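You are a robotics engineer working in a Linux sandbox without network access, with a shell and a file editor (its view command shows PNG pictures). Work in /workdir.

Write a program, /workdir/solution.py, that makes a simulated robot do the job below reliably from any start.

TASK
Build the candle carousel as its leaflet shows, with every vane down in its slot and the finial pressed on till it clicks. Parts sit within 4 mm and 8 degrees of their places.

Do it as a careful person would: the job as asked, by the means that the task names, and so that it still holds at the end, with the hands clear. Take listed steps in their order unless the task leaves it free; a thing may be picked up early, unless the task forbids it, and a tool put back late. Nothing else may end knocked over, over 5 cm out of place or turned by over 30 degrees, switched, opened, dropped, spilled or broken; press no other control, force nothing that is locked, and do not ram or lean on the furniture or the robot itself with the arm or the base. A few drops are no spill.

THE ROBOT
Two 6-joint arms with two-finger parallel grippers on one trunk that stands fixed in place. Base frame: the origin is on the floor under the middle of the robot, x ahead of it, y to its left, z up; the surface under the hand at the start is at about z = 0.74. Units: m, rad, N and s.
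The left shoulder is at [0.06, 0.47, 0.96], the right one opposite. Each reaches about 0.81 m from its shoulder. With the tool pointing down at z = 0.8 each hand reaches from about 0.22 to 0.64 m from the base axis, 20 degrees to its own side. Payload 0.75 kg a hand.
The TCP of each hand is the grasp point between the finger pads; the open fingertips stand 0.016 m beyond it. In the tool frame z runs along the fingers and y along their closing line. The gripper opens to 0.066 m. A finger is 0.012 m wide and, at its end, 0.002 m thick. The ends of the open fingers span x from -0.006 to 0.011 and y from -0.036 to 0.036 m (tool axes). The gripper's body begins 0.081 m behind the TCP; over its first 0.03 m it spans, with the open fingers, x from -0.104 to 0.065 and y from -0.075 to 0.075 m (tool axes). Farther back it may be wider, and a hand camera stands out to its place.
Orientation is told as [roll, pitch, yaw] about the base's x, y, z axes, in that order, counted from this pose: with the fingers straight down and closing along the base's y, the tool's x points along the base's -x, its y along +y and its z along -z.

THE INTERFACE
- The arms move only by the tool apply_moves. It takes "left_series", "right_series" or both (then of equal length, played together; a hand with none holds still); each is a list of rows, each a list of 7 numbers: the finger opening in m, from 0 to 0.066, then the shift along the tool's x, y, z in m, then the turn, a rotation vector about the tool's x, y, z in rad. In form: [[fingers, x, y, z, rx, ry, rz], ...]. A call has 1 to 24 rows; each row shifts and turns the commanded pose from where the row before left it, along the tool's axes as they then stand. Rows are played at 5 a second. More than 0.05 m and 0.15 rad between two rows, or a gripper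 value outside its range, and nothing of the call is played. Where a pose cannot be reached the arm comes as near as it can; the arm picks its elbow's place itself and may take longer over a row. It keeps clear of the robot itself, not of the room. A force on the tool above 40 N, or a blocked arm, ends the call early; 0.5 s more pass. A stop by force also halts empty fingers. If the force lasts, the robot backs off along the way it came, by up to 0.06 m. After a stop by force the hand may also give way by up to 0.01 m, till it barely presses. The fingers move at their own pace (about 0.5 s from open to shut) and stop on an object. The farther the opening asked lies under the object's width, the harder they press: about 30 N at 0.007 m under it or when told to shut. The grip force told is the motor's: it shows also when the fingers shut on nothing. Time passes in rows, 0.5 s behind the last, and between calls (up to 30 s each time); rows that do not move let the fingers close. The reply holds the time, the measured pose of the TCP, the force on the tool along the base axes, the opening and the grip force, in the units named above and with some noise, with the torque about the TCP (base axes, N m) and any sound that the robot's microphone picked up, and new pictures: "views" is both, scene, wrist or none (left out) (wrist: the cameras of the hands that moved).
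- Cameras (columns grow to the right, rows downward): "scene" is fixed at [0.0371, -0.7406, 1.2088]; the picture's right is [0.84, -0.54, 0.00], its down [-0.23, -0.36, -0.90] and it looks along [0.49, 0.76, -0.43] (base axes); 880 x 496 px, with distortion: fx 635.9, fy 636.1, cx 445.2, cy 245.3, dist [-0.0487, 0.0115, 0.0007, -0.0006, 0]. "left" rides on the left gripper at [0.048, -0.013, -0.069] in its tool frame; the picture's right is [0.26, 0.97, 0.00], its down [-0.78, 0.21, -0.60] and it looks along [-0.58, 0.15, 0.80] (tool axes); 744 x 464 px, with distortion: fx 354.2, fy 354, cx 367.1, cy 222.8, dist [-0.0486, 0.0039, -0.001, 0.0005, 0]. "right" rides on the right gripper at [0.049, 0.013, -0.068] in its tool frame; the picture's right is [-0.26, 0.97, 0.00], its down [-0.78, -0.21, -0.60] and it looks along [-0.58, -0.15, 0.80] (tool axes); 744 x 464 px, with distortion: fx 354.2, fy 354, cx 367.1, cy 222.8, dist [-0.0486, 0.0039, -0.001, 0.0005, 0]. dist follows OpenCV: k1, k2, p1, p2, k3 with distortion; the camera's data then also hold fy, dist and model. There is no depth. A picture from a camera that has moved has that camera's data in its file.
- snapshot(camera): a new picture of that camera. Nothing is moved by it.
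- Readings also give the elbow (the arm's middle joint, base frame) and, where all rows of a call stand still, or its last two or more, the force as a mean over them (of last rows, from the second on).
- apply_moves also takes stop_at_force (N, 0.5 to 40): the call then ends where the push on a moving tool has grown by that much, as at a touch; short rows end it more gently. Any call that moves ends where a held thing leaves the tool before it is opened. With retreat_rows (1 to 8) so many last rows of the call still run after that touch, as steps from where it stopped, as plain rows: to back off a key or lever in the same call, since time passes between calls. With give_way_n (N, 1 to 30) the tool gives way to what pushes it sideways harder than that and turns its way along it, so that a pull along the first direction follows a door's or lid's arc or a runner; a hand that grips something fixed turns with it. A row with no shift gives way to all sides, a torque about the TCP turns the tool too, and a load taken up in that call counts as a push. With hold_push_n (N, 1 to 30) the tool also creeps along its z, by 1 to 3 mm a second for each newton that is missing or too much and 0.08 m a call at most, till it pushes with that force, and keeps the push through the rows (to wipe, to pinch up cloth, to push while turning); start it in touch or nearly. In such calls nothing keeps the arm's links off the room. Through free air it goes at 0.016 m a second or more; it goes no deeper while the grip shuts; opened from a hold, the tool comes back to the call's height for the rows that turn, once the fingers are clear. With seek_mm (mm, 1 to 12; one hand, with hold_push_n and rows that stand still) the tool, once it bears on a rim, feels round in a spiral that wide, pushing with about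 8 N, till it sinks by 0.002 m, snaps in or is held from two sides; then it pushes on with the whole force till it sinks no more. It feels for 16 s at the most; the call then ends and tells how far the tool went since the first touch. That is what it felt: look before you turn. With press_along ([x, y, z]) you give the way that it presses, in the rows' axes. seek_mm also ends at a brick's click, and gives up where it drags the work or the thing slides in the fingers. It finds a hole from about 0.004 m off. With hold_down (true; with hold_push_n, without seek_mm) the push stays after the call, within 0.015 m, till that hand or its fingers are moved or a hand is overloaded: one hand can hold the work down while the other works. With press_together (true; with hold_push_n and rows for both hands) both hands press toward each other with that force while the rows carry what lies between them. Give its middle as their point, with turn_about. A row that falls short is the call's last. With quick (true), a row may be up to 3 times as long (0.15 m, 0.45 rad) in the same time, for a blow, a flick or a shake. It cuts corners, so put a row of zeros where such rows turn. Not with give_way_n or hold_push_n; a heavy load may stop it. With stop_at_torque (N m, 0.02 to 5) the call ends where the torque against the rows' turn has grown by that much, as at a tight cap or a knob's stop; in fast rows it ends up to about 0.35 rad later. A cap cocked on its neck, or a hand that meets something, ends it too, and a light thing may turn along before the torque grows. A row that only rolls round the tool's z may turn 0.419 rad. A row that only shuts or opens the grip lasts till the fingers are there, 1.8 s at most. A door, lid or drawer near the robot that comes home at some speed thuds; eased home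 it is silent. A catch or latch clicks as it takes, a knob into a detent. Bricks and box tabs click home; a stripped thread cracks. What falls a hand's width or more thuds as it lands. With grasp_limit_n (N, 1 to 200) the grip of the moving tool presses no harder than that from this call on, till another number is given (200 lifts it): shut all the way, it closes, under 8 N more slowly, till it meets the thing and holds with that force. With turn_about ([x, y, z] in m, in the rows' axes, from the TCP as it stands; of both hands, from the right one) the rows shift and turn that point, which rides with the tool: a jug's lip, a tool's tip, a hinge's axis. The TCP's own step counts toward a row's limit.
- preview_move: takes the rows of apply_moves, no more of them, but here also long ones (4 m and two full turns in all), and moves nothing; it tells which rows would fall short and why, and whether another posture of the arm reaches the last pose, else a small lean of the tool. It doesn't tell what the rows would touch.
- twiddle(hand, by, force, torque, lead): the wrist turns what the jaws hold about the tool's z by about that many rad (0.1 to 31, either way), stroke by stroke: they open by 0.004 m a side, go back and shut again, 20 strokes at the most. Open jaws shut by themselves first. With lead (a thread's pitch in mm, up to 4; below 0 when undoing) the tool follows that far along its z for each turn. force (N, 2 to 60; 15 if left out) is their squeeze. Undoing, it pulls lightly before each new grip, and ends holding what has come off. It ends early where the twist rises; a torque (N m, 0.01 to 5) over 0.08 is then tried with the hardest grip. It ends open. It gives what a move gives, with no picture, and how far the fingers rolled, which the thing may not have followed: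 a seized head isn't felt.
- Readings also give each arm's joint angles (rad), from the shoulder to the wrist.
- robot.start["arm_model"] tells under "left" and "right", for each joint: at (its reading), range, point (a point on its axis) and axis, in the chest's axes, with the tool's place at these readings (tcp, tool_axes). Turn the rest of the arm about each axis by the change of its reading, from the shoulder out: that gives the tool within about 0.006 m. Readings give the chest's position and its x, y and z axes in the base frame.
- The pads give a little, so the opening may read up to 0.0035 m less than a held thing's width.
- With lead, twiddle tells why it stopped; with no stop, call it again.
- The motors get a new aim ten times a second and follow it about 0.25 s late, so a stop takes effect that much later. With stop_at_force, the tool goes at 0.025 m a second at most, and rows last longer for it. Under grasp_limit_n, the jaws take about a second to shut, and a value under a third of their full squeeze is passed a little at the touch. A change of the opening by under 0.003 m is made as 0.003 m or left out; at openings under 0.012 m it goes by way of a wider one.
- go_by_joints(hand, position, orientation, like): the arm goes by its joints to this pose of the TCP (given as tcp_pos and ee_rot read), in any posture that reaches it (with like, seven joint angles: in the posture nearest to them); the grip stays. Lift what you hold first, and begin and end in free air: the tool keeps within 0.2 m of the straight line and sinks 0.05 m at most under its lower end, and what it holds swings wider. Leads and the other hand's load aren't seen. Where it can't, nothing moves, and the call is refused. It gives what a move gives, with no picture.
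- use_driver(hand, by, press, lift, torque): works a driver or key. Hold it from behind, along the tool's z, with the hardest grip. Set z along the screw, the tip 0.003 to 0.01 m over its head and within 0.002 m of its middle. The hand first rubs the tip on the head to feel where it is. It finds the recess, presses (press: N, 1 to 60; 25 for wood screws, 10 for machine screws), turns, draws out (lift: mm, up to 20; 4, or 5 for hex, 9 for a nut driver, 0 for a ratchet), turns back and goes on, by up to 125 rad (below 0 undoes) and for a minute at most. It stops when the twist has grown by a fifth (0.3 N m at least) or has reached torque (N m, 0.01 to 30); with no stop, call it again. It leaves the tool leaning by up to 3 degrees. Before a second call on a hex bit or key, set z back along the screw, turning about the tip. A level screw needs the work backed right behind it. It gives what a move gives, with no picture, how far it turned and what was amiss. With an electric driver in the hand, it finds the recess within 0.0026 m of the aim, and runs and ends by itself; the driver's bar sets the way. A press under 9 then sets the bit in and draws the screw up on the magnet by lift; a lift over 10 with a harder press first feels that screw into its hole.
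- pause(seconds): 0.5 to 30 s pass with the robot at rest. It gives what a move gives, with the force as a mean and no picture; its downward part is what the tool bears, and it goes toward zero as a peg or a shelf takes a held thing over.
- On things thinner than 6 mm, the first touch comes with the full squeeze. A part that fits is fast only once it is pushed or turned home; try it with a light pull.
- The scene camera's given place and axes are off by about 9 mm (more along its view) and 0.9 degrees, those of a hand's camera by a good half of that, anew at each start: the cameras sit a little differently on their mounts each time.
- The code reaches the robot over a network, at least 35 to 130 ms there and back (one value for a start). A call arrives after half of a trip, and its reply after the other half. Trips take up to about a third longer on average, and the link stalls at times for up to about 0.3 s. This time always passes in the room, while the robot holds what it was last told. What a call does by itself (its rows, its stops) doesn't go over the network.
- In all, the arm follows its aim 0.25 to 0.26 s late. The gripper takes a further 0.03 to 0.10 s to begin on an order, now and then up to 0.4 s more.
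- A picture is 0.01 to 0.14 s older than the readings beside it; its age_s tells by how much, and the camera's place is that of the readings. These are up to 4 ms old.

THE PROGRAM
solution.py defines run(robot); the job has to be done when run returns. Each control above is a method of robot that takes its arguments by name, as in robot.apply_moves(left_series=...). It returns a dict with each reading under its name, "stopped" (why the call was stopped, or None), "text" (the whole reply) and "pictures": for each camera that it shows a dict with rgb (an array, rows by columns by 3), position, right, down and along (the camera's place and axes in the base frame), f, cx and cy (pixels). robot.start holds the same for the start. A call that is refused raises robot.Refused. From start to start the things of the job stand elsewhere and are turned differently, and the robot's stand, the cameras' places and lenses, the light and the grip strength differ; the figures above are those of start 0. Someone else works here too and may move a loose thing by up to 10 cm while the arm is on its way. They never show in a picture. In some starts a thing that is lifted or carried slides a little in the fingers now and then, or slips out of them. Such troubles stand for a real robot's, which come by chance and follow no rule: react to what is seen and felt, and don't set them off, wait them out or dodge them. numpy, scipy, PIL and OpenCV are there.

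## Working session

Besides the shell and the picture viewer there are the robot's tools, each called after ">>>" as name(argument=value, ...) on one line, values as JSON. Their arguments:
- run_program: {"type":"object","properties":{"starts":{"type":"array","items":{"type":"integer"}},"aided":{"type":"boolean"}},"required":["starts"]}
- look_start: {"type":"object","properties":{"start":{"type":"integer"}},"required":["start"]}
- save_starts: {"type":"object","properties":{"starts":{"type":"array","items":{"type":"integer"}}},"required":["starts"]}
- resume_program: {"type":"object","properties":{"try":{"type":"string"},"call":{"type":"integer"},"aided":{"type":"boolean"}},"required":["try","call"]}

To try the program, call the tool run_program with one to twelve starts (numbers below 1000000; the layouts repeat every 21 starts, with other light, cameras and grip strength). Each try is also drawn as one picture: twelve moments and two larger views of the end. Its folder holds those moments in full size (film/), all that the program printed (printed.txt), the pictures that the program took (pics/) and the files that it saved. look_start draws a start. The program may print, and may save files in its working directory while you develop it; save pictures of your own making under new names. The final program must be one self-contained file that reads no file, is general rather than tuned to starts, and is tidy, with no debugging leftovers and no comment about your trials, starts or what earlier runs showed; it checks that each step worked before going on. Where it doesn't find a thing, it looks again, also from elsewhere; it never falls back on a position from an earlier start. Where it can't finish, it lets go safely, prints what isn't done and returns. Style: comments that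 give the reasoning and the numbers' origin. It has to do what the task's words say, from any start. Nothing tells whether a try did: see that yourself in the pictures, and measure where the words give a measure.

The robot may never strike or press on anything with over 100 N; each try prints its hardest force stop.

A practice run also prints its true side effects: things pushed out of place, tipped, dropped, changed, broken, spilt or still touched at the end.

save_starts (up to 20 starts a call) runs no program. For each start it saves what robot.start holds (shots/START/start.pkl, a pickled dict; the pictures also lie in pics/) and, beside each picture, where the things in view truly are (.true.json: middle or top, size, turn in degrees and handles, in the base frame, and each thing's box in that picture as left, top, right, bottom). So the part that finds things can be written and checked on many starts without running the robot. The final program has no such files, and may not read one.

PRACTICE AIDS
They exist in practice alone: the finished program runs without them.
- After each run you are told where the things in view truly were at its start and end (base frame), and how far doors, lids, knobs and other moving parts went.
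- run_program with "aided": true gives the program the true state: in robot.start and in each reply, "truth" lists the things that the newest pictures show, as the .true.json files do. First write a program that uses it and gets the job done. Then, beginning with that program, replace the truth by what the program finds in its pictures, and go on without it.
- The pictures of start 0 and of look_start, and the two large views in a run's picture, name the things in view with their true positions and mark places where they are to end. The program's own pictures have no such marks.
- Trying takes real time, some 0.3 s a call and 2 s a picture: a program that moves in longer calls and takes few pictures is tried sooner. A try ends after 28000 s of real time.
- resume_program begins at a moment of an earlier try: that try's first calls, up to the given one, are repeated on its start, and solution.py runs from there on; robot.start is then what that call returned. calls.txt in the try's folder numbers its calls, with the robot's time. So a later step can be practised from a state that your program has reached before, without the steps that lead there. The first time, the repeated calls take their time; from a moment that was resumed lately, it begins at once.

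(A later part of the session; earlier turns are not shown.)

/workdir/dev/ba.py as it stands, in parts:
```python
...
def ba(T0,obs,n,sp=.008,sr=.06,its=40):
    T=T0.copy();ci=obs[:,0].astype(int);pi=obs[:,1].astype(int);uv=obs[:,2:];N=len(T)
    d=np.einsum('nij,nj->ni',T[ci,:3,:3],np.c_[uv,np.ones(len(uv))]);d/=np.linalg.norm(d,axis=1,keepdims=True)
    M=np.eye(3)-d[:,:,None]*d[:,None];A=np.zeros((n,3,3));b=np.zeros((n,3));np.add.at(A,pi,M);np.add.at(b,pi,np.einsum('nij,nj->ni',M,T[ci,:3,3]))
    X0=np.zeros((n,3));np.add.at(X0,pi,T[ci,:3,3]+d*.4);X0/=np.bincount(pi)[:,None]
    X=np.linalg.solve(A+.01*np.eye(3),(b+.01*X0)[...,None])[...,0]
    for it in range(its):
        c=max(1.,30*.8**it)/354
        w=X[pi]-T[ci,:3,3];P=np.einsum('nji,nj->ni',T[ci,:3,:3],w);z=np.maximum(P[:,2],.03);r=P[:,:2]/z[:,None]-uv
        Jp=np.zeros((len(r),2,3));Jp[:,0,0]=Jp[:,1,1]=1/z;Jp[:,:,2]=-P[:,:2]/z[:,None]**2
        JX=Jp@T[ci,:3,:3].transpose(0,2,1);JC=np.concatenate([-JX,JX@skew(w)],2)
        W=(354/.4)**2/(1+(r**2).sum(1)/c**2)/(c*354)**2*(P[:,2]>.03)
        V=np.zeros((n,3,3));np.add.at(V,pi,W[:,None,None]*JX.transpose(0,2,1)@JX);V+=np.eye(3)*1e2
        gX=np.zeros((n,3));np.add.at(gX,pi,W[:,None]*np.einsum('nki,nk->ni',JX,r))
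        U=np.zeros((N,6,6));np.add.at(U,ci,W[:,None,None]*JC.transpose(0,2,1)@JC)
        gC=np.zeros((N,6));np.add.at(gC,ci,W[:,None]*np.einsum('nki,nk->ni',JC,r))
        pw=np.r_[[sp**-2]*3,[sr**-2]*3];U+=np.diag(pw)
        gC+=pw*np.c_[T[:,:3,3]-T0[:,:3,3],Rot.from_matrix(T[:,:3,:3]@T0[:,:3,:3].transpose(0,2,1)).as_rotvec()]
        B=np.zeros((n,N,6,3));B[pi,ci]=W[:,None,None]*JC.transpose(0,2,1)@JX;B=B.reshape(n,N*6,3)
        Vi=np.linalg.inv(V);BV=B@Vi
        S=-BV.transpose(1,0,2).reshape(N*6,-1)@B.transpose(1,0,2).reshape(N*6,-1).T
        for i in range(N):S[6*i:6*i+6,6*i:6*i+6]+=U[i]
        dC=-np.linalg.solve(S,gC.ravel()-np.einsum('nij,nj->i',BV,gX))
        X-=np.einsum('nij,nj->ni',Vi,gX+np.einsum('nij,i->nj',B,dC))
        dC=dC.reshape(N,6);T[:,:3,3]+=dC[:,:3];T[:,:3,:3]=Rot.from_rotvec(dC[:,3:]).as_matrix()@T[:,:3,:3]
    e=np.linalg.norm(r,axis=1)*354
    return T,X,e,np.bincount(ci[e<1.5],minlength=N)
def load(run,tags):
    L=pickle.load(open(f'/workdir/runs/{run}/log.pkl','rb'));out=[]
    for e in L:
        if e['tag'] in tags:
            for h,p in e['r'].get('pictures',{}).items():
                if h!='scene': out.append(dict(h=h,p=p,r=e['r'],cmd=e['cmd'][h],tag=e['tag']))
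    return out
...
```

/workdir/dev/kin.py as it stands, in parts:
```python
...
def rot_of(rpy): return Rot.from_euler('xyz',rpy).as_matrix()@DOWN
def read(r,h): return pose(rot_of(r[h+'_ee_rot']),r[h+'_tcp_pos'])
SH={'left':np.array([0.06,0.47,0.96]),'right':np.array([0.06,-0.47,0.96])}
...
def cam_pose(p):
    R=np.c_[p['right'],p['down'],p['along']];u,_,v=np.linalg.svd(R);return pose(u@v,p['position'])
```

View /workdir/v/b.png

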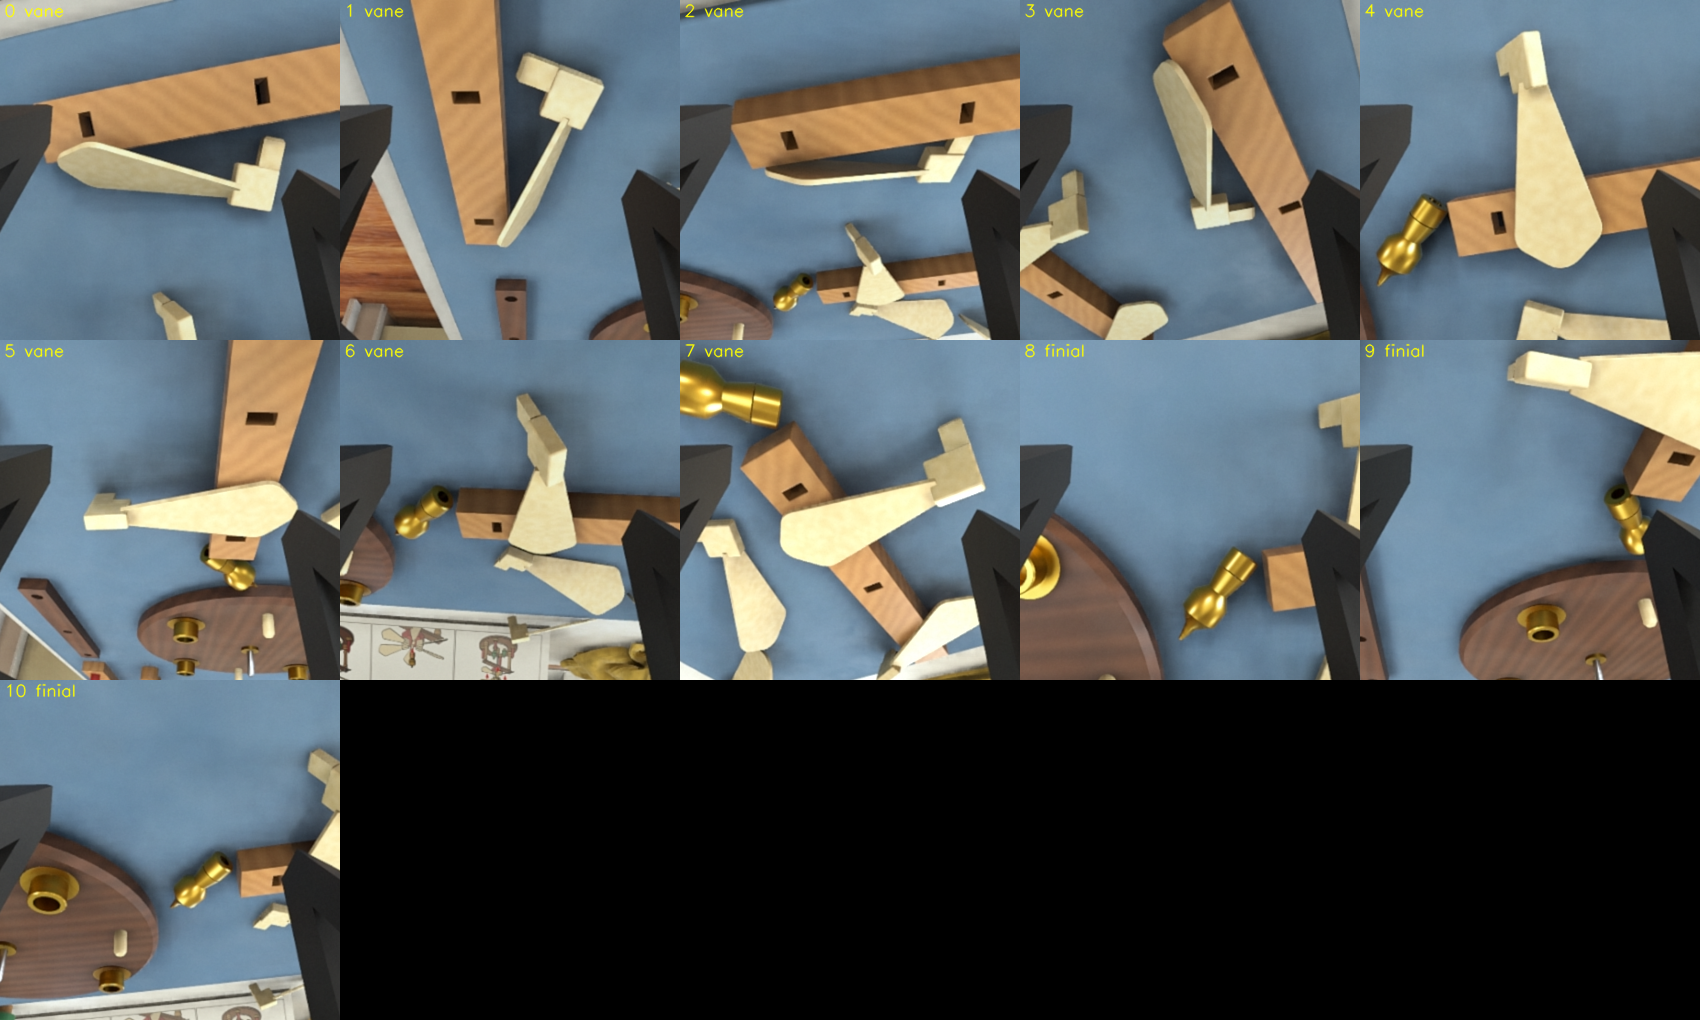

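View /workdir/v/a.png

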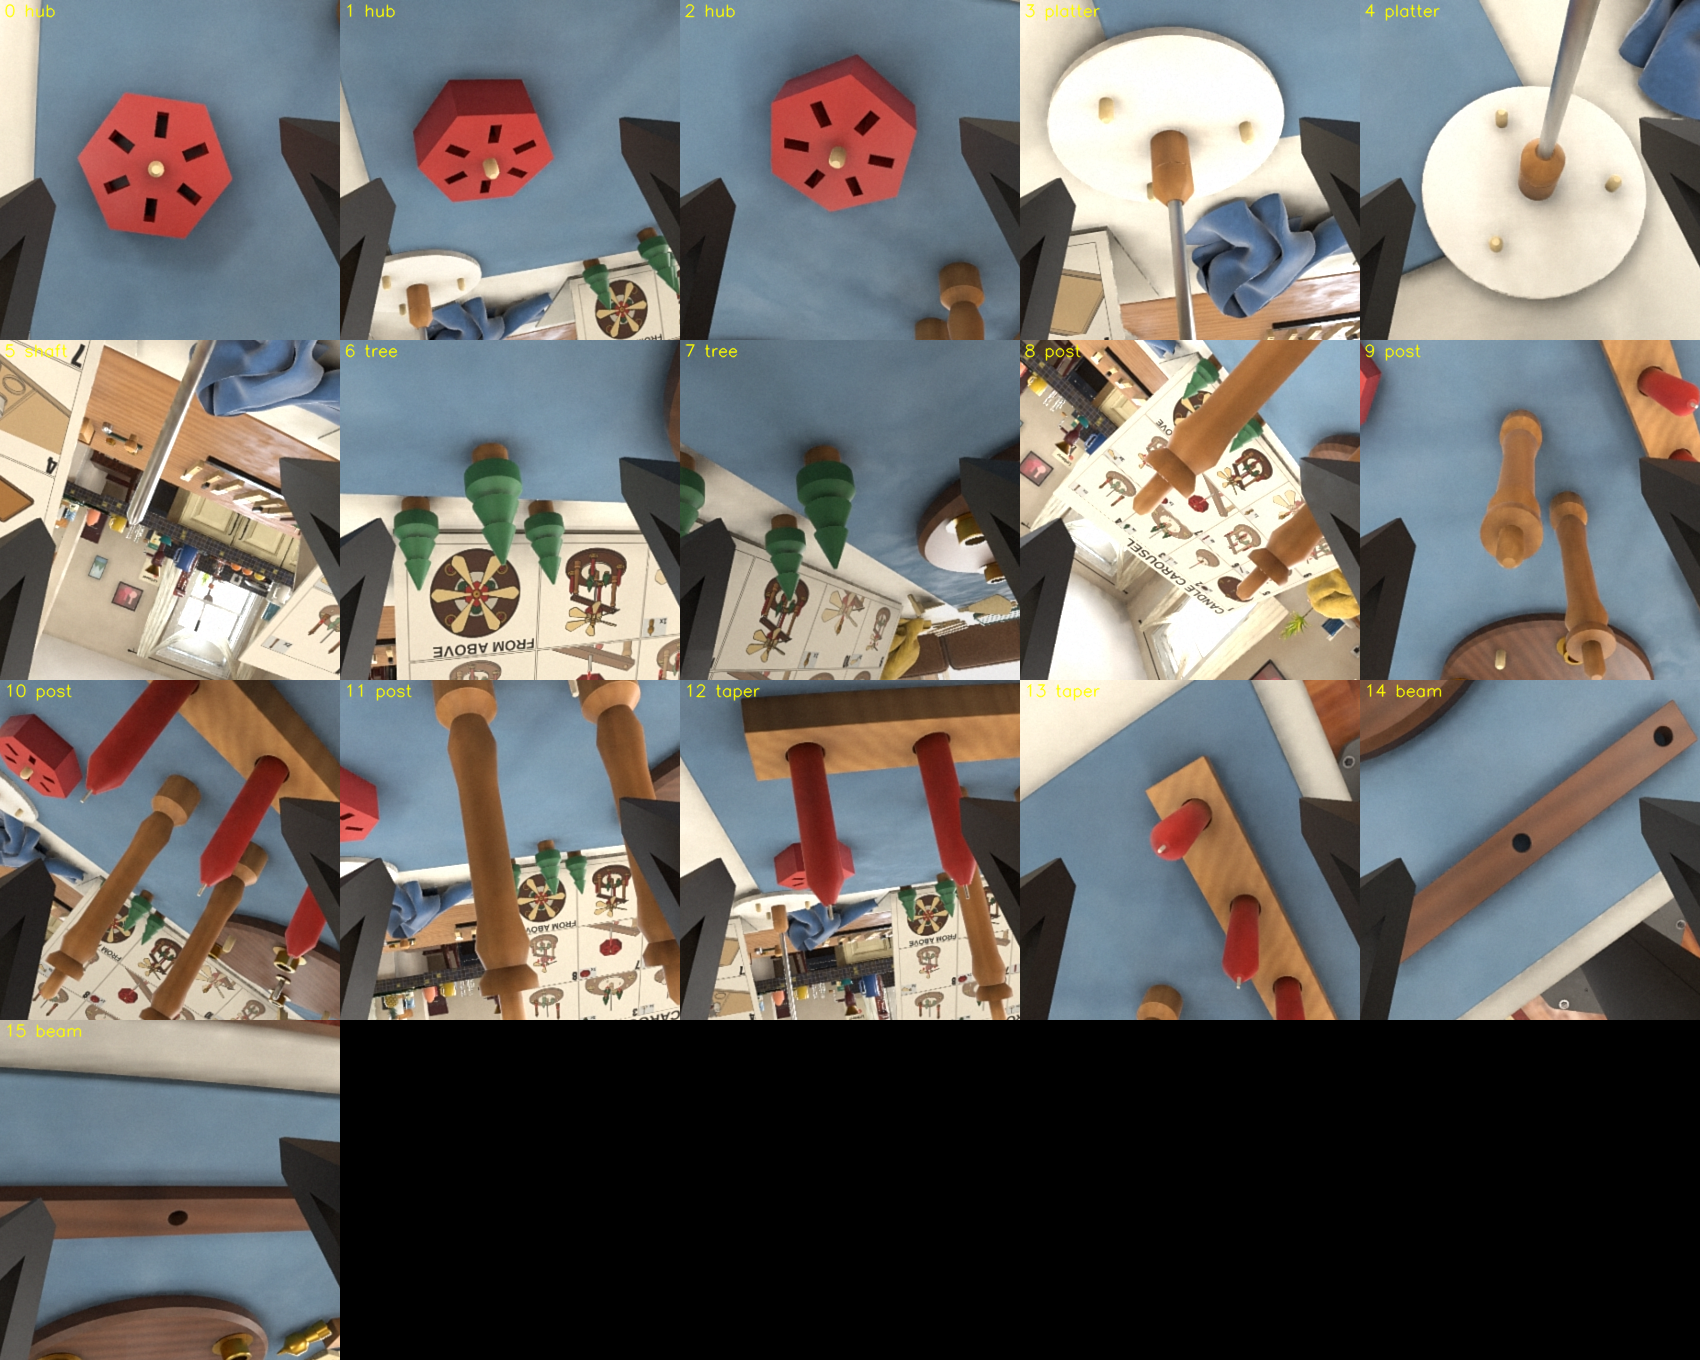

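```bash
cd /workdir; cat > build.py <<'EOF'
"""Concatenate src/*.py into dev/sol.py (and into solution.py with the argument 'final')."""
import glob,sys
s='\n\n'.join(open(f).read().rstrip('\n')+'\n' for f in sorted(glob.glob('/workdir/src/*.py')))
open('/workdir/dev/sol.py','w').write(s)
if 'final' in sys.argv: open('/workdir/solution.py','w').write(s)
EOF
cat > src/10_geom.py <<'EOF'
"""Builds the candle carousel in the order of its leaflet."""
import itertools
from functools import cached_property

import cv2
import numpy as np
from scipy import ndimage
from scipy.spatial import ConvexHull, cKDTree
from scipy.spatial.transform import Rotation

cv2.setNumThreads(1)
MM = 1e-3
DEG = np.pi / 180
EX, EY, EZ = np.eye(3)


# ---------------------------------------------------------------------------------------------
# Poses (4 x 4 matrices; most helpers also take stacks of them)
# ---------------------------------------------------------------------------------------------

def norm(v):
    return np.sqrt((np.asarray(v) ** 2).sum(-1))


def unit(v):
    return np.asarray(v) / np.maximum(norm(v), 1e-12)[..., None]


def cross(a, b):
    a, b = np.asarray(a), np.asarray(b)
    return np.stack([a[..., 1] * b[..., 2] - a[..., 2] * b[..., 1],
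                     a[..., 2] * b[..., 0] - a[..., 0] * b[..., 2],
                     a[..., 0] * b[..., 1] - a[..., 1] * b[..., 0]], -1)


def wrap(angle, period=2 * np.pi):
    return (angle + period / 2) % period - period / 2


def turn(axis, angle):
    """Pose that turns about the x (0), y (1) or z (2) axis."""
    c, s = np.cos(angle), np.sin(angle)
    T = np.zeros(np.shape(angle) + (4, 4))
    i, j = (axis + 1) % 3, (axis + 2) % 3
    T[..., axis, axis] = T[..., 3, 3] = 1
    T[..., i, i] = T[..., j, j] = c
    T[..., i, j], T[..., j, i] = -s, s
    return T


def shift(v):
    v = np.asarray(v, float)
    T = np.zeros(v.shape[:-1] + (4, 4)) + np.eye(4)
    T[..., :3, 3] = v
    return T


def pose(R, p):
    T = shift(np.broadcast_to(p, np.broadcast_shapes(np.shape(R)[:-1], np.shape(p))))
    T[..., :3, :3] = R[..., :3, :3]
    return T


def inv(T):
    R = np.swapaxes(T[..., :3, :3], -1, -2)
    return pose(R, -(R @ T[..., :3, 3:])[..., 0])


def apply(T, P):
    """Points P in the frame(s) T."""
    return P @ np.swapaxes(T[..., :3, :3], -1, -2) + (T[:3, 3] if T.ndim == 2 else T[..., None, :3, 3])


def rotation(v):
    return Rotation.from_rotvec(v).as_matrix()


def rotvec(R):
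    return Rotation.from_matrix(R[..., :3, :3]).as_rotvec()


def twist(x):
    """Pose from a shift x[:3] and a rotation vector x[3:]."""
    x = np.asarray(x, float)
    return pose(rotation(x[..., 3:]), x[..., :3])


def between(A, B):
    """The twist, in A's axes, that leads from A to B."""
    D = inv(A) @ B
    return np.concatenate([D[..., :3, 3], rotvec(D)], -1)


def blend(A, B, fractions):
    return A @ twist(np.multiply.outer(fractions, between(A, B)))


def swing(a, b):
    """The smallest rotation that takes direction a to direction b."""
    axis = cross(a, b)
    if norm(axis) < 1e-9:
        axis = 1e-9 * cross(a, EX if abs(a[0]) < .9 else EY)
    return rotation(unit(axis) * np.arctan2(norm(axis), np.dot(a, b)))


def angle_between(a, b):
    return np.arctan2(norm(cross(a, b)), (np.asarray(a) * b).sum(-1))


def heading(v):
    return np.arctan2(v[..., 1], v[..., 0])


def grid(*axes):
    """All combinations of the given values, as one flat array for each."""
    return [a.ravel() for a in np.meshgrid(*axes, indexing='ij')]


# ---------------------------------------------------------------------------------------------
# Arm kinematics (link lengths and ranges are those of robot.start["arm_model"])
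# ---------------------------------------------------------------------------------------------

HANDS = ('left', 'right')
OTHER = {'left': 'right', 'right': 'left'}
SHOULDER = {'left': np.array([.06, .47, .96]), 'right': np.array([.06, -.47, .96])}
UPPER_ARM, FOREARM, WRIST_TO_TCP = np.array([.05955, 0, .3]), .3, .1997
JOINT_AXES = (2, 1, 1, 2, 1, 2)
JOINT_LOW = np.array([-3.054, -1.815, .035, -3.054, -1.833, -3.054])
JOINT_HIGH = np.array([3.054, 1.222, 3.107, 3.054, 2.199, 3.054])
POINTING_DOWN = np.diag([-1., 1, -1, 1])


def link_frames(hand, q):
    """The frame after each of the six joints, and last that of the tool."""
    q = np.asarray(q)
    T, frames = shift(SHOULDER[hand]), []
    links = (None, UPPER_ARM, FOREARM * EZ, None, None, WRIST_TO_TCP * EZ)
    for j, link in enumerate(links):
        T = T @ turn(JOINT_AXES[j], q[..., j])
        frames.append(T)
        if link is not None:
            T = T @ shift(link)
    return frames + [T]


def forward(hand, q):
    return link_frames(hand, q)[-1]


def inverse(hand, T):
    """Joint angles (elbow up, wrist not flipped) for tool poses; NaN where out of reach."""
    w = T[..., :3, 3] - WRIST_TO_TCP * T[..., :3, 2] - SHOULDER[hand]
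    upper, kink = norm(UPPER_ARM), np.arctan2(UPPER_ARM[0], UPPER_ARM[2])
    with np.errstate(invalid='ignore'):
        bend = np.arccos(((w ** 2).sum(-1) - upper ** 2 - FOREARM ** 2) / (2 * upper * FOREARM))
    waist, elbow = heading(w), bend + kink
    shoulder = (np.arctan2(norm(w[..., :2]), w[..., 2]) - kink
                - np.arctan2(FOREARM * np.sin(bend), upper + FOREARM * np.cos(bend)))
    M = np.swapaxes(turn(2, waist) @ turn(1, shoulder + elbow), -1, -2) @ T
    return np.stack([waist, shoulder, elbow, np.arctan2(M[..., 1, 2], M[..., 0, 2]),
                     np.arccos(np.clip(M[..., 2, 2], -1, 1)),
                     np.arctan2(M[..., 2, 1], -M[..., 2, 0])], -1)


def jacobian(hand, q, point=None):
    """Shift of a point on the tool (default: the TCP) and turn, in base axes, for each joint."""
    frames = link_frames(hand, q)
    point = frames[-1][:3, 3] if point is None else point
    axes = np.array([F[:3, a] for F, a in zip(frames, JOINT_AXES)])
    origins = np.array([F[:3, 3] for F in frames[:6]])
    return np.vstack([cross(axes, point - origins).T, axes.T])


def read_pose(reply, hand):
    R = Rotation.from_euler('xyz', reply[hand + '_ee_rot']).as_matrix()
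    return pose(R @ POINTING_DOWN[:3, :3], reply[hand + '_tcp_pos'])


def tool_turn(azimuth, tilt, roll=0.):
    """Tool orientation: pointing down, then tilted up towards the azimuth and rolled."""
    return turn(2, azimuth) @ turn(1, -np.asarray(tilt)) @ POINTING_DOWN @ turn(2, roll)
EOF
cat > src/20_calib.py <<'EOF'
# ---------------------------------------------------------------------------------------------
# Pictures and self-calibration
# ---------------------------------------------------------------------------------------------

# The hand cameras' nominal places in the tool frame, from the robot's data.
NOMINAL_EYE = {'left': twist([.0477, -.0125, -.0694, -.5438, -.4180, 1.2640]),
               'right': twist([.0477, .0125, -.0694, -.4489, -.5817, 1.7597])}


def told_camera(picture):
    u, _, v = np.linalg.svd(np.c_[picture['right'], picture['down'], picture['along']])
    return pose(u @ v, picture['position'])


class Stance:
    """One arm at rest: its joint readings, its finger opening and where its tool truly is."""

    def __init__(self, hand, q, opening, T):
        self.hand, self.q, self.opening, self.T = hand, q, opening, T


class View:
    """A picture of a hand camera, with the stances of both arms at that moment."""

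    def __init__(self, picture, hand, stances, eyes):
        self.rgb, self.hand, self.stances, self.eyes = picture['rgb'], hand, stances, eyes
        self.f = np.array([picture['f'], picture['fy']])
        self.centre = np.array([picture['cx'], picture['cy']])
        self.dist = np.array(picture['dist'])
        self.size = np.array(self.rgb.shape[1::-1])

    @property
    def T(self):
        return self.stances[self.hand].T @ self.eyes[self.hand]

    def pixels(self, C):
        """Pixels of points given in the camera's frame; far off for those out of its view."""
        z = np.maximum(C[..., 2], 1e-4)
        x, y = np.clip(C[..., 0] / z, -2, 2), np.clip(C[..., 1] / z, -2, 2)
        k1, k2, p1, p2 = self.dist[:4]
        r2 = x * x + y * y
        scale = 1 + r2 * (k1 + k2 * r2) + 2 * (p1 * y + p2 * x)
        return np.stack([x * scale + p2 * r2, y * scale + p1 * r2], -1) * self.f + self.centre

    def project(self, P):
        return self.pixels(apply(inv(self.T), P))

    def contains(self, uv, margin=0):
        return ((uv >= margin) & (uv <= self.size - 1 - margin)).all(-1)

    def undistorted(self, uv):
        K = np.array([[self.f[0], 0, self.centre[0]], [0, self.f[1], self.centre[1]], [0, 0, 1]])
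        return cv2.undistortPoints(np.asarray(uv, float).reshape(-1, 1, 2), K, self.dist)[:, 0]

    def rays(self, uv):
        xy = self.undistorted(uv)
        return unit(np.c_[xy, np.ones(len(xy))] @ self.T[:3, :3].T)


def feature_tracks(views, masks):
    """SIFT points seen in three or more views, as rows (view, track, x, y)."""
    sift, found = cv2.SIFT_create(1500, contrastThreshold=.02), []
    for view, mask in zip(views, masks):
        keys, desc = sift.detectAndCompute(cv2.cvtColor(view.rgb, cv2.COLOR_RGB2GRAY), mask)
        if len(keys) < 20:
            found.append(None)
            continue
        # OpenCV's SIFT doubles the picture first, which moves its points by a quarter pixel.
        found.append((view.undistorted(np.array([k.pt for k in keys]) - .25),
                      np.sqrt(desc / desc.sum(1, keepdims=True))))
    parent = {}

    def root(a):
        while parent.setdefault(a, a) != a:
            a = parent[a]
        return a

    for i, j in itertools.combinations([k for k, f in enumerate(found) if f], 2):
        alike = found[i][1] @ found[j][1].T
        b = alike.argmax(1)
        second, best = np.partition(alike, -2, axis=1)[:, -2:].T
        a = np.nonzero((1 - best < .6 * (1 - second)) & (alike.argmax(0)[b] == np.arange(len(b))))[0]
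        if len(a) < 15:
            continue
        b = b[a]
        E, inliers = cv2.findEssentialMat(found[i][0][a], found[j][0][b], np.eye(3), cv2.RANSAC,
                                          .999, 1 / views[i].f[0])
        if E is None or inliers.sum() < 15:
            continue
        for x, y in zip(a[inliers[:, 0] > 0], b[inliers[:, 0] > 0]):
            parent[root((i, x))] = root((j, y))
    groups = {}
    for a in list(parent):
        groups.setdefault(root(a), []).append(a)
    tracks = [g for g in groups.values() if len(g) >= 3 and len({i for i, _ in g}) == len(g)]
    return np.array([(i, n, *found[i][0][x]) for n, g in enumerate(tracks) for i, x in g])


class Calibration:
    """What lies between the readings and the truth: joint offsets and the cameras' mounts.

    Both stay the same during a job, so they follow from how the fixed room moves through
    pictures taken in different postures (bundle adjustment)."""

    OFFSET_SPREAD = np.array([.03, .03, .03, .06, .03, .03])
    REST = np.array([.3 * MM] * 3 + [1e-3] * 3)   # what such a model leaves unexplained

    def __init__(self):
        self.offsets = {h: np.zeros(6) for h in HANDS}
        self.eyes = {h: NOMINAL_EYE[h].copy() for h in HANDS}
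        self.eye_spread = {h: np.array([4 * MM] * 3 + [.015] * 3) for h in HANDS}
        self.cloud = np.zeros((0, 3))

    def tool(self, hand, q):
        return forward(hand, q + self.offsets[hand])

    def adjust(self, views, tracks):
        """Fit offsets and mounts to the tracks; gives the number of good points in each view."""
        vi, pi, seen = tracks[:, 0].astype(int), tracks[:, 1].astype(int), tracks[:, 2:]
        n_views, n_points, f = len(views), pi.max() + 1, views[0].f[0]
        eyes = {h: self.eyes[h].copy() for h in HANDS}
        spread = np.concatenate([np.r_[self.OFFSET_SPREAD, self.eye_spread[h]] for h in HANDS]
                                + [self.REST] * n_views)
        x = np.zeros(len(spread))
        x[0:6], x[12:18] = self.offsets['left'], self.offsets['right']

        def cameras():
            T, M = np.zeros((n_views, 4, 4)), np.zeros((n_views, 6, len(x)))
            for i, view in enumerate(views):
                h, k, own = view.hand, 12 * HANDS.index(view.hand), slice(24 + 6 * i, 30 + 6 * i)
                q = view.stances[h].q + x[k:k + 6]
                T[i] = forward(h, q) @ eyes[h] @ twist(x[k + 6:k + 12] + x[own])
                M[i, :, k:k + 6] = jacobian(h, q, T[i, :3, 3])
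                M[i, :, k + 6:k + 12] = M[i, :, own] = np.kron(np.eye(2), T[i, :3, :3])
            return T, M.reshape(6 * n_views, -1)

        def summed(index, count, values):
            total = np.zeros((count,) + values.shape[1:])
            np.add.at(total, index, values)
            return total

        # First guess of each point: where its rays pass nearest, pulled weakly to 0.4 m away.
        T, M = cameras()
        rays = unit(np.einsum('nij,nj->ni', T[vi, :3, :3], np.c_[seen, np.ones(len(seen))]))
        across = np.eye(3) * 1.003 - rays[:, :, None] * rays[:, None]
        X = np.linalg.solve(summed(pi, n_points, across),
                            summed(pi, n_points, across @ (T[vi, :3, 3] + .4 * rays)[..., None]))[..., 0]
        for step in range(24):
            gate = max(.8, 30 * .75 ** step)
            arm = X[pi] - T[vi, :3, 3]
            C = np.einsum('nji,nj->ni', T[vi, :3, :3], arm)
            z = np.maximum(C[:, 2:], .03)
            miss = (C[:, :2] / z - seen) * f
            JX = np.concatenate([np.eye(2) / z[..., None], -(C[:, :2] / z ** 2)[..., None]], 2)
            JX = f * JX @ T[vi, :3, :3].transpose(0, 2, 1)
            JC = np.concatenate([-JX, cross(JX, arm[:, None])], 2)
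            w = ((C[:, 2] > .03) / (gate ** 2 + (miss ** 2).sum(1)) * 4)[:, None, None]
            JXw, JCw = w * JX.transpose(0, 2, 1), w * JC.transpose(0, 2, 1)
            V = np.linalg.inv(summed(pi, n_points, JXw @ JX) + 100 * np.eye(3))
            gX = summed(pi, n_points, JXw @ miss[..., None])
            B = np.zeros((n_points, n_views, 6, 3))
            B[pi, vi] = JCw @ JX
            B = B.reshape(n_points, -1, 3)
            BV = B @ V
            S = -np.tensordot(BV, B, ([0, 2], [0, 2]))
            for i, U in enumerate(summed(vi, n_views, JCw @ JC)):
                S[6 * i:6 * i + 6, 6 * i:6 * i + 6] += U
            g = summed(vi, n_views, JCw @ miss[..., None]).ravel() - (BV @ gX).sum(0)[:, 0]
            H = M.T @ S @ M + np.diag(spread ** -2)
            dx = -np.linalg.solve(H, M.T @ g + x / spread ** 2)
            X -= (V @ (gX + (M @ dx @ B)[..., None]))[..., 0]
            x += dx
            T, M = cameras()
        for k, h in zip((0, 12), HANDS):
            self.offsets[h], self.eyes[h] = x[k:k + 6], eyes[h] @ twist(x[k + 6:k + 12])
        for view, camera in zip(views, T):
            view.stances[view.hand].T = camera @ inv(self.eyes[view.hand])
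        good = norm(miss) < 1.5
        sure = (np.bincount(pi, good, n_points) >= 3) & (np.einsum('nii->n', V) < (4 * MM) ** 2)
        self.cloud, self.x, self.sd = X[sure], x, np.sqrt(np.diag(np.linalg.inv(H)))
        return np.bincount(vi, good, n_views)
EOF
cat > dev/old.py <<'EOF'
"""load the exploration logs as Views"""
import sys,pickle;sys.path.insert(0,'/workdir/dev')
from sol import *
np.set_printoptions(precision=2,suppress=True,linewidth=200)
def load_old(run,tags):
    L=pickle.load(open(f'/workdir/runs/{run}/log.pkl','rb'));cal=Calibration();V=[];X={h:[] for h in HANDS}
    for e in L:
        for h,p in e['r'].get('pictures',{}).items():
            if h!='scene' and 'right' in p: X[h].append(between(NOMINAL_EYE[h],inv(read_pose(e['r'],h))@told_camera(p)))
    X={h:NOMINAL_EYE[h]@twist(np.median(X[h],0)) for h in HANDS}
    for e in L:
        if e['tag'] not in tags: continue
        r=e['r']
        for h,p in r.get('pictures',{}).items():
            if h=='scene':continue
            st={}
            for k in HANDS:
                q=inverse(k,told_camera(p)@inv(X[h]) if k==h else read_pose(r,k));st[k]=Stance(k,q,r[k+'_opening'],forward(k,q))
            v=View(p,h,st,cal.eyes);v.tag=e['tag'];V.append(v)
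    tr=L[0]['r'].get('truth');tr=tr['things'] if isinstance(tr,dict) else tr
    return cal,V,tr
def darkmasks(V):
    M={}
    for h in HANDS:
        I=[v.rgb.max(2) for v in V if v.hand==h]
        if I: M[h]=255-cv2.dilate(((np.percentile(I,70,axis=0)<85)*255).astype(np.uint8),np.ones((13,13)))
    return [M[v.hand] for v in V]
if __name__=='__main__':
    import time
    for run in sys.argv[1:]:
        cal,V,tr=load_old(run,'cal start hub platter shaft tree post taper beam base vane finial'.split())
        t=time.time();K=feature_tracks(V,darkmasks(V));t1=time.time()
        n=cal.adjust(V,K);print(run,t1-t,time.time()-t1,n.astype(int));print((cal.x[:24]*1e3).reshape(4,6));print((cal.sd[:24]*1e3).reshape(4,6));print('rest',np.sqrt((cal.x[24:].reshape(-1,6)[n>100]**2).mean(0))*1e3)
        for v,k in zip(V,n): v.n=k
        z=cal.cloud[:,2];print(len(z),np.histogram(z,np.arange(.734,.756,.001))[0])
        pickle.dump((cal,V,tr),open(f'/workdir/runs/{run}/cal.pkl','wb'))
EOF
python build.py; export OMP_NUM_THREADS=1 OPENBLAS_NUM_THREADS=1; python dev/old.py 007_start2 & python dev/old.py 007_start10; wait
```

```text
007_start2 53.10679006576538 1.051975965499878 [227 374 348 148 365 378 166 297  98   0 197   4  81   0  91 271  63 177  74 209 156 130   0   0  69 208 373 298  89 246 281 243 114  44 119 224   0 235   0 113 304  19  42 180  16  35  23 325  33
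  12  99 311]
[[-11.29   4.48   0.68  39.53 -10.77  53.82]
 [ -0.31   4.56   1.59   9.21 -10.79   8.95]
 [  7.37   9.33  -8.82 -16.    -1.89 -24.59]
 [  2.83   1.66  -0.55  -1.72   4.93  -6.45]]
[[ 0.46  0.81  0.9   0.36  0.51 13.25]
 [ 0.6   0.16  0.2   0.35  7.81 10.7 ]
 [ 0.44  0.85  0.82  0.35  0.34 13.22]
 [ 0.66  0.17  0.23  0.41  7.9  10.59]]
rest [0.17 0.25 0.18 0.73 0.62 0.48]
1240 [ 2  0  0  1  2  0  3  1  1  3  4  2  4  7  4  2  6  9  5 10 15 10]
007_start10 54.69189524650574 1.0554323196411133 [0 0 0 0 0 0 0 0 0 0 0 0 0 0 0 0 0 0 0 0 0 0 0 0 0 0 0 0 0 0 0 0 0 0 0 0 0 0 0 0 0 0 0 0 0 0 0 0 0 0 0 0]
[[nan nan nan nan nan nan]
 [nan nan nan nan nan nan]
 [nan nan nan nan nan nan]
 [nan nan nan nan nan nan]]
[[nan nan nan nan nan nan]
 [nan nan nan nan nan nan]
 [nan nan nan nan nan nan]
 [nan nan nan nan nan nan]]
rest [nan nan nan nan nan nan]
0 [0 0 0 0 0 0 0 0 0 0 0 0 0 0 0 0 0 0 0 0 0 0]/workdir/dev/old.py:33: RuntimeWarning: Mean of empty slice.
  n=cal.adjust(V,K);print(run,t1-t,time.time()-t1,n.astype(int));print((cal.x[:24]*1e3).reshape(4,6));print((cal.sd[:24]*1e3).reshape(4,6));print('rest',np.sqrt((cal.x[24:].reshape(-1,6)[n>100]**2).mean(0))*1e3)
numpy/_core/_methods.py:136: RuntimeWarning: invalid value encountered in divide
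  ret = um.true_divide(
```

```bash
cd /workdir; python - <<'EOF'
import re
s=open('src/10_geom.py').read()
s=s.replace('''; NaN where out of reach."""''','''; stretched where out of reach."""''').replace('''    with np.errstate(invalid='ignore'):
        bend = np.arccos(((w ** 2).sum(-1) - upper ** 2 - FOREARM ** 2) / (2 * upper * FOREARM))
''','''    bend = np.arccos(np.clip(((w ** 2).sum(-1) - upper ** 2 - FOREARM ** 2) / (2 * upper * FOREARM), -1, 1))
''')
open('src/10_geom.py','w').write(s)
s=open('dev/old.py').read()
s=s.replace("K=feature_tracks(V,darkmasks(V));","K=cached(f'/workdir/runs/{run}/K.pkl',lambda:feature_tracks(V,darkmasks(V)));").replace("def load_old","""def cached(f,fn):
    import os
    if not os.path.exists(f): pickle.dump(fn(),open(f,'wb'))
    return pickle.load(open(f,'rb'))
def load_old""").replace("np.arange(.734,.756,.001)","np.arange(.72,.78,.002)")
open('dev/old.py','w').write(s)
EOF
python build.py; export OMP_NUM_THREADS=1 OPENBLAS_NUM_THREADS=1; python dev/old.py 007_start2 & python dev/old.py 007_start10; wait; python - <<'EOF'
import pickle,sys
sys.path.insert(0,'dev')
cal,V,tr=pickle.load(open('runs/007_start2/cal.pkl','rb'))
for t in tr: print(t)
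EOF
```

```text
007_start2 56.0796115398407 1.1458086967468262 [227 374 348 148 365 378 166 297  98   0 197   4  81   0  91 271  63 177  74 209 156 130   0   0  69 208 373 298  89 246 281 243 114  44 119 224   0 235   0 113 304  19  42 180  16  35  23 325  33
  12  99 311]
[[-11.29   4.48   0.68  39.53 -10.77  53.82]
 [ -0.31   4.56   1.59   9.21 -10.79   8.95]
 [  7.37   9.33  -8.82 -16.    -1.89 -24.59]
 [  2.83   1.66  -0.55  -1.72   4.93  -6.45]]
[[ 0.46  0.81  0.9   0.36  0.51 13.25]
 [ 0.6   0.16  0.2   0.35  7.81 10.7 ]
 [ 0.44  0.85  0.82  0.35  0.34 13.22]
 [ 0.66  0.17  0.23  0.41  7.9  10.59]]
rest [0.17 0.25 0.18 0.73 0.62 0.48]
1240 [ 0  0  0  0  0  2  0  2  1  2  4  4  6 11  6 15 15 25 38 30 25 61 26 19 22 18 19 16 17  5]
007_start10 57.38358521461487 1.0902762413024902 [224 256 273 168 334 341 125 299 120   0  97   0 103   0 262 255  93 207  57 245 195 181   0   0  66 274 346 222  83 270 309 266 117  29 132 216  22 260   0 108 257  18  84 157   3  22 106 201   5
  12 131 236]
[[  1.58  -5.83   4.66  -0.86 -20.99  15.26]
 [  0.24   1.63   1.26  -2.98   0.46   4.72]
 [ -7.68  -4.65   5.37  25.09 -24.04  17.22]
 [ -0.94  -0.91   2.53   5.92   0.02   6.18]]
[[ 0.45  0.79  0.84  0.35  0.51 13.23]
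 [ 0.63  0.16  0.2   0.36  7.92 10.59]
 [ 0.4   0.7   0.76  0.37  0.38 13.23]
 [ 0.66  0.15  0.22  0.39  7.83 10.66]]
rest [0.23 0.2  0.22 0.7  0.45 0.62]
1210 [ 0  0  0  0  0  0  0  1  1  1  2  5  2  1 10 16  6 29 27 28 31 22 30 23 19 14 17 18  9 15]
{'name': 'carousel platter', 'centre': [0.619, -0.327, 0.83], 'size': [0.108, 0.108, 0.165], 'yaw': 4.0, 'tilt': 0, 'foot_top_z': [0.748, 0.913]}
{'name': 'wooden tree', 'centre': [0.657, -0.151, 0.768], 'size': [0.026, 0.026, 0.056], 'yaw': 3.0, 'tilt': 0, 'foot_top_z': [0.74, 0.796]}
{'name': 'wooden tree', 'centre': [0.596, -0.119, 0.776], 'size': [0.026, 0.026, 0.056], 'yaw': 128.0, 'tilt': 0, 'foot_top_z': [0.748, 0.804]}
{'name': 'wooden tree', 'centre': [0.657, -0.069, 0.768], 'size': [0.026, 0.026, 0.056], 'yaw': 26.0, 'tilt': 0, 'foot_top_z': [0.74, 0.796]}
{'name': 'turned post', 'centre': [0.378, -0.14, 0.818], 'size': [0.024, 0.024, 0.14], 'yaw': -90.0, 'tilt': 0, 'foot_top_z': [0.748, 0.888]}
{'name': 'turned post', 'centre': [0.378, -0.2, 0.818], 'size': [0.024, 0.024, 0.14], 'yaw': -90.0, 'tilt': 0, 'foot_top_z': [0.748, 0.888]}
{'name': 'cross beam', 'centre': [0.313, 0.03, 0.753], 'size': [0.19, 0.022, 0.01], 'yaw': -90.0, 'tilt': 0, 'foot_top_z': [0.748, 0.758]}
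{'name': 'small taper', 'centre': [0.303, -0.14, 0.784], 'size': [0.013, 0.013, 0.072], 'yaw': -90.0, 'tilt': 0, 'foot_top_z': [0.748, 0.82]}
{'name': 'small taper', 'centre': [0.303, -0.19, 0.784], 'size': [0.013, 0.013, 0.072], 'yaw': -90.0, 'tilt': 0, 'foot_top_z': [0.748, 0.82]}
{'name': 'small taper', 'centre': [0.303, -0.24, 0.784], 'size': [0.013, 0.013, 0.072], 'yaw': -90.0, 'tilt': 0, 'foot_top_z': [0.748, 0.82]}
{'name': 'small taper', 'centre': [0.303, -0.29, 0.784], 'size': [0.013, 0.013, 0.072], 'yaw': -90.0, 'tilt': 0, 'foot_top_z': [0.748, 0.82]}
{'name': 'rotor hub', 'centre': [0.456, -0.284, 0.763], 'size': [0.054, 0.062, 0.03], 'yaw': -2.0, 'tilt': 0, 'foot_top_z': [0.748, 0.778]}
{'name': 'rotor vane', 'centre': [0.448, 0.345, 0.759], 'size': [0.092, 0.033, 0.035], 'yaw': -155.0, 'tilt': 26, 'foot_top_z': [0.731, 0.788]}
{'name': 'rotor vane', 'centre': [0.324, 0.241, 0.759], 'size': [0.092, 0.033, 0.035], 'yaw': -110.0, 'tilt': 86, 'foot_top_z': [0.734, 0.783]}
{'name': 'rotor vane', 'centre': [0.43, 0.23, 0.761], 'size': [0.092, 0.033, 0.035], 'yaw': 1.0, 'tilt': 28, 'foot_top_z': [0.735, 0.787]}
{'name': 'rotor vane', 'centre': [0.586, 0.339, 0.758], 'size': [0.092, 0.033, 0.035], 'yaw': -153.0, 'tilt': 83, 'foot_top_z': [0.734, 0.783]}
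```

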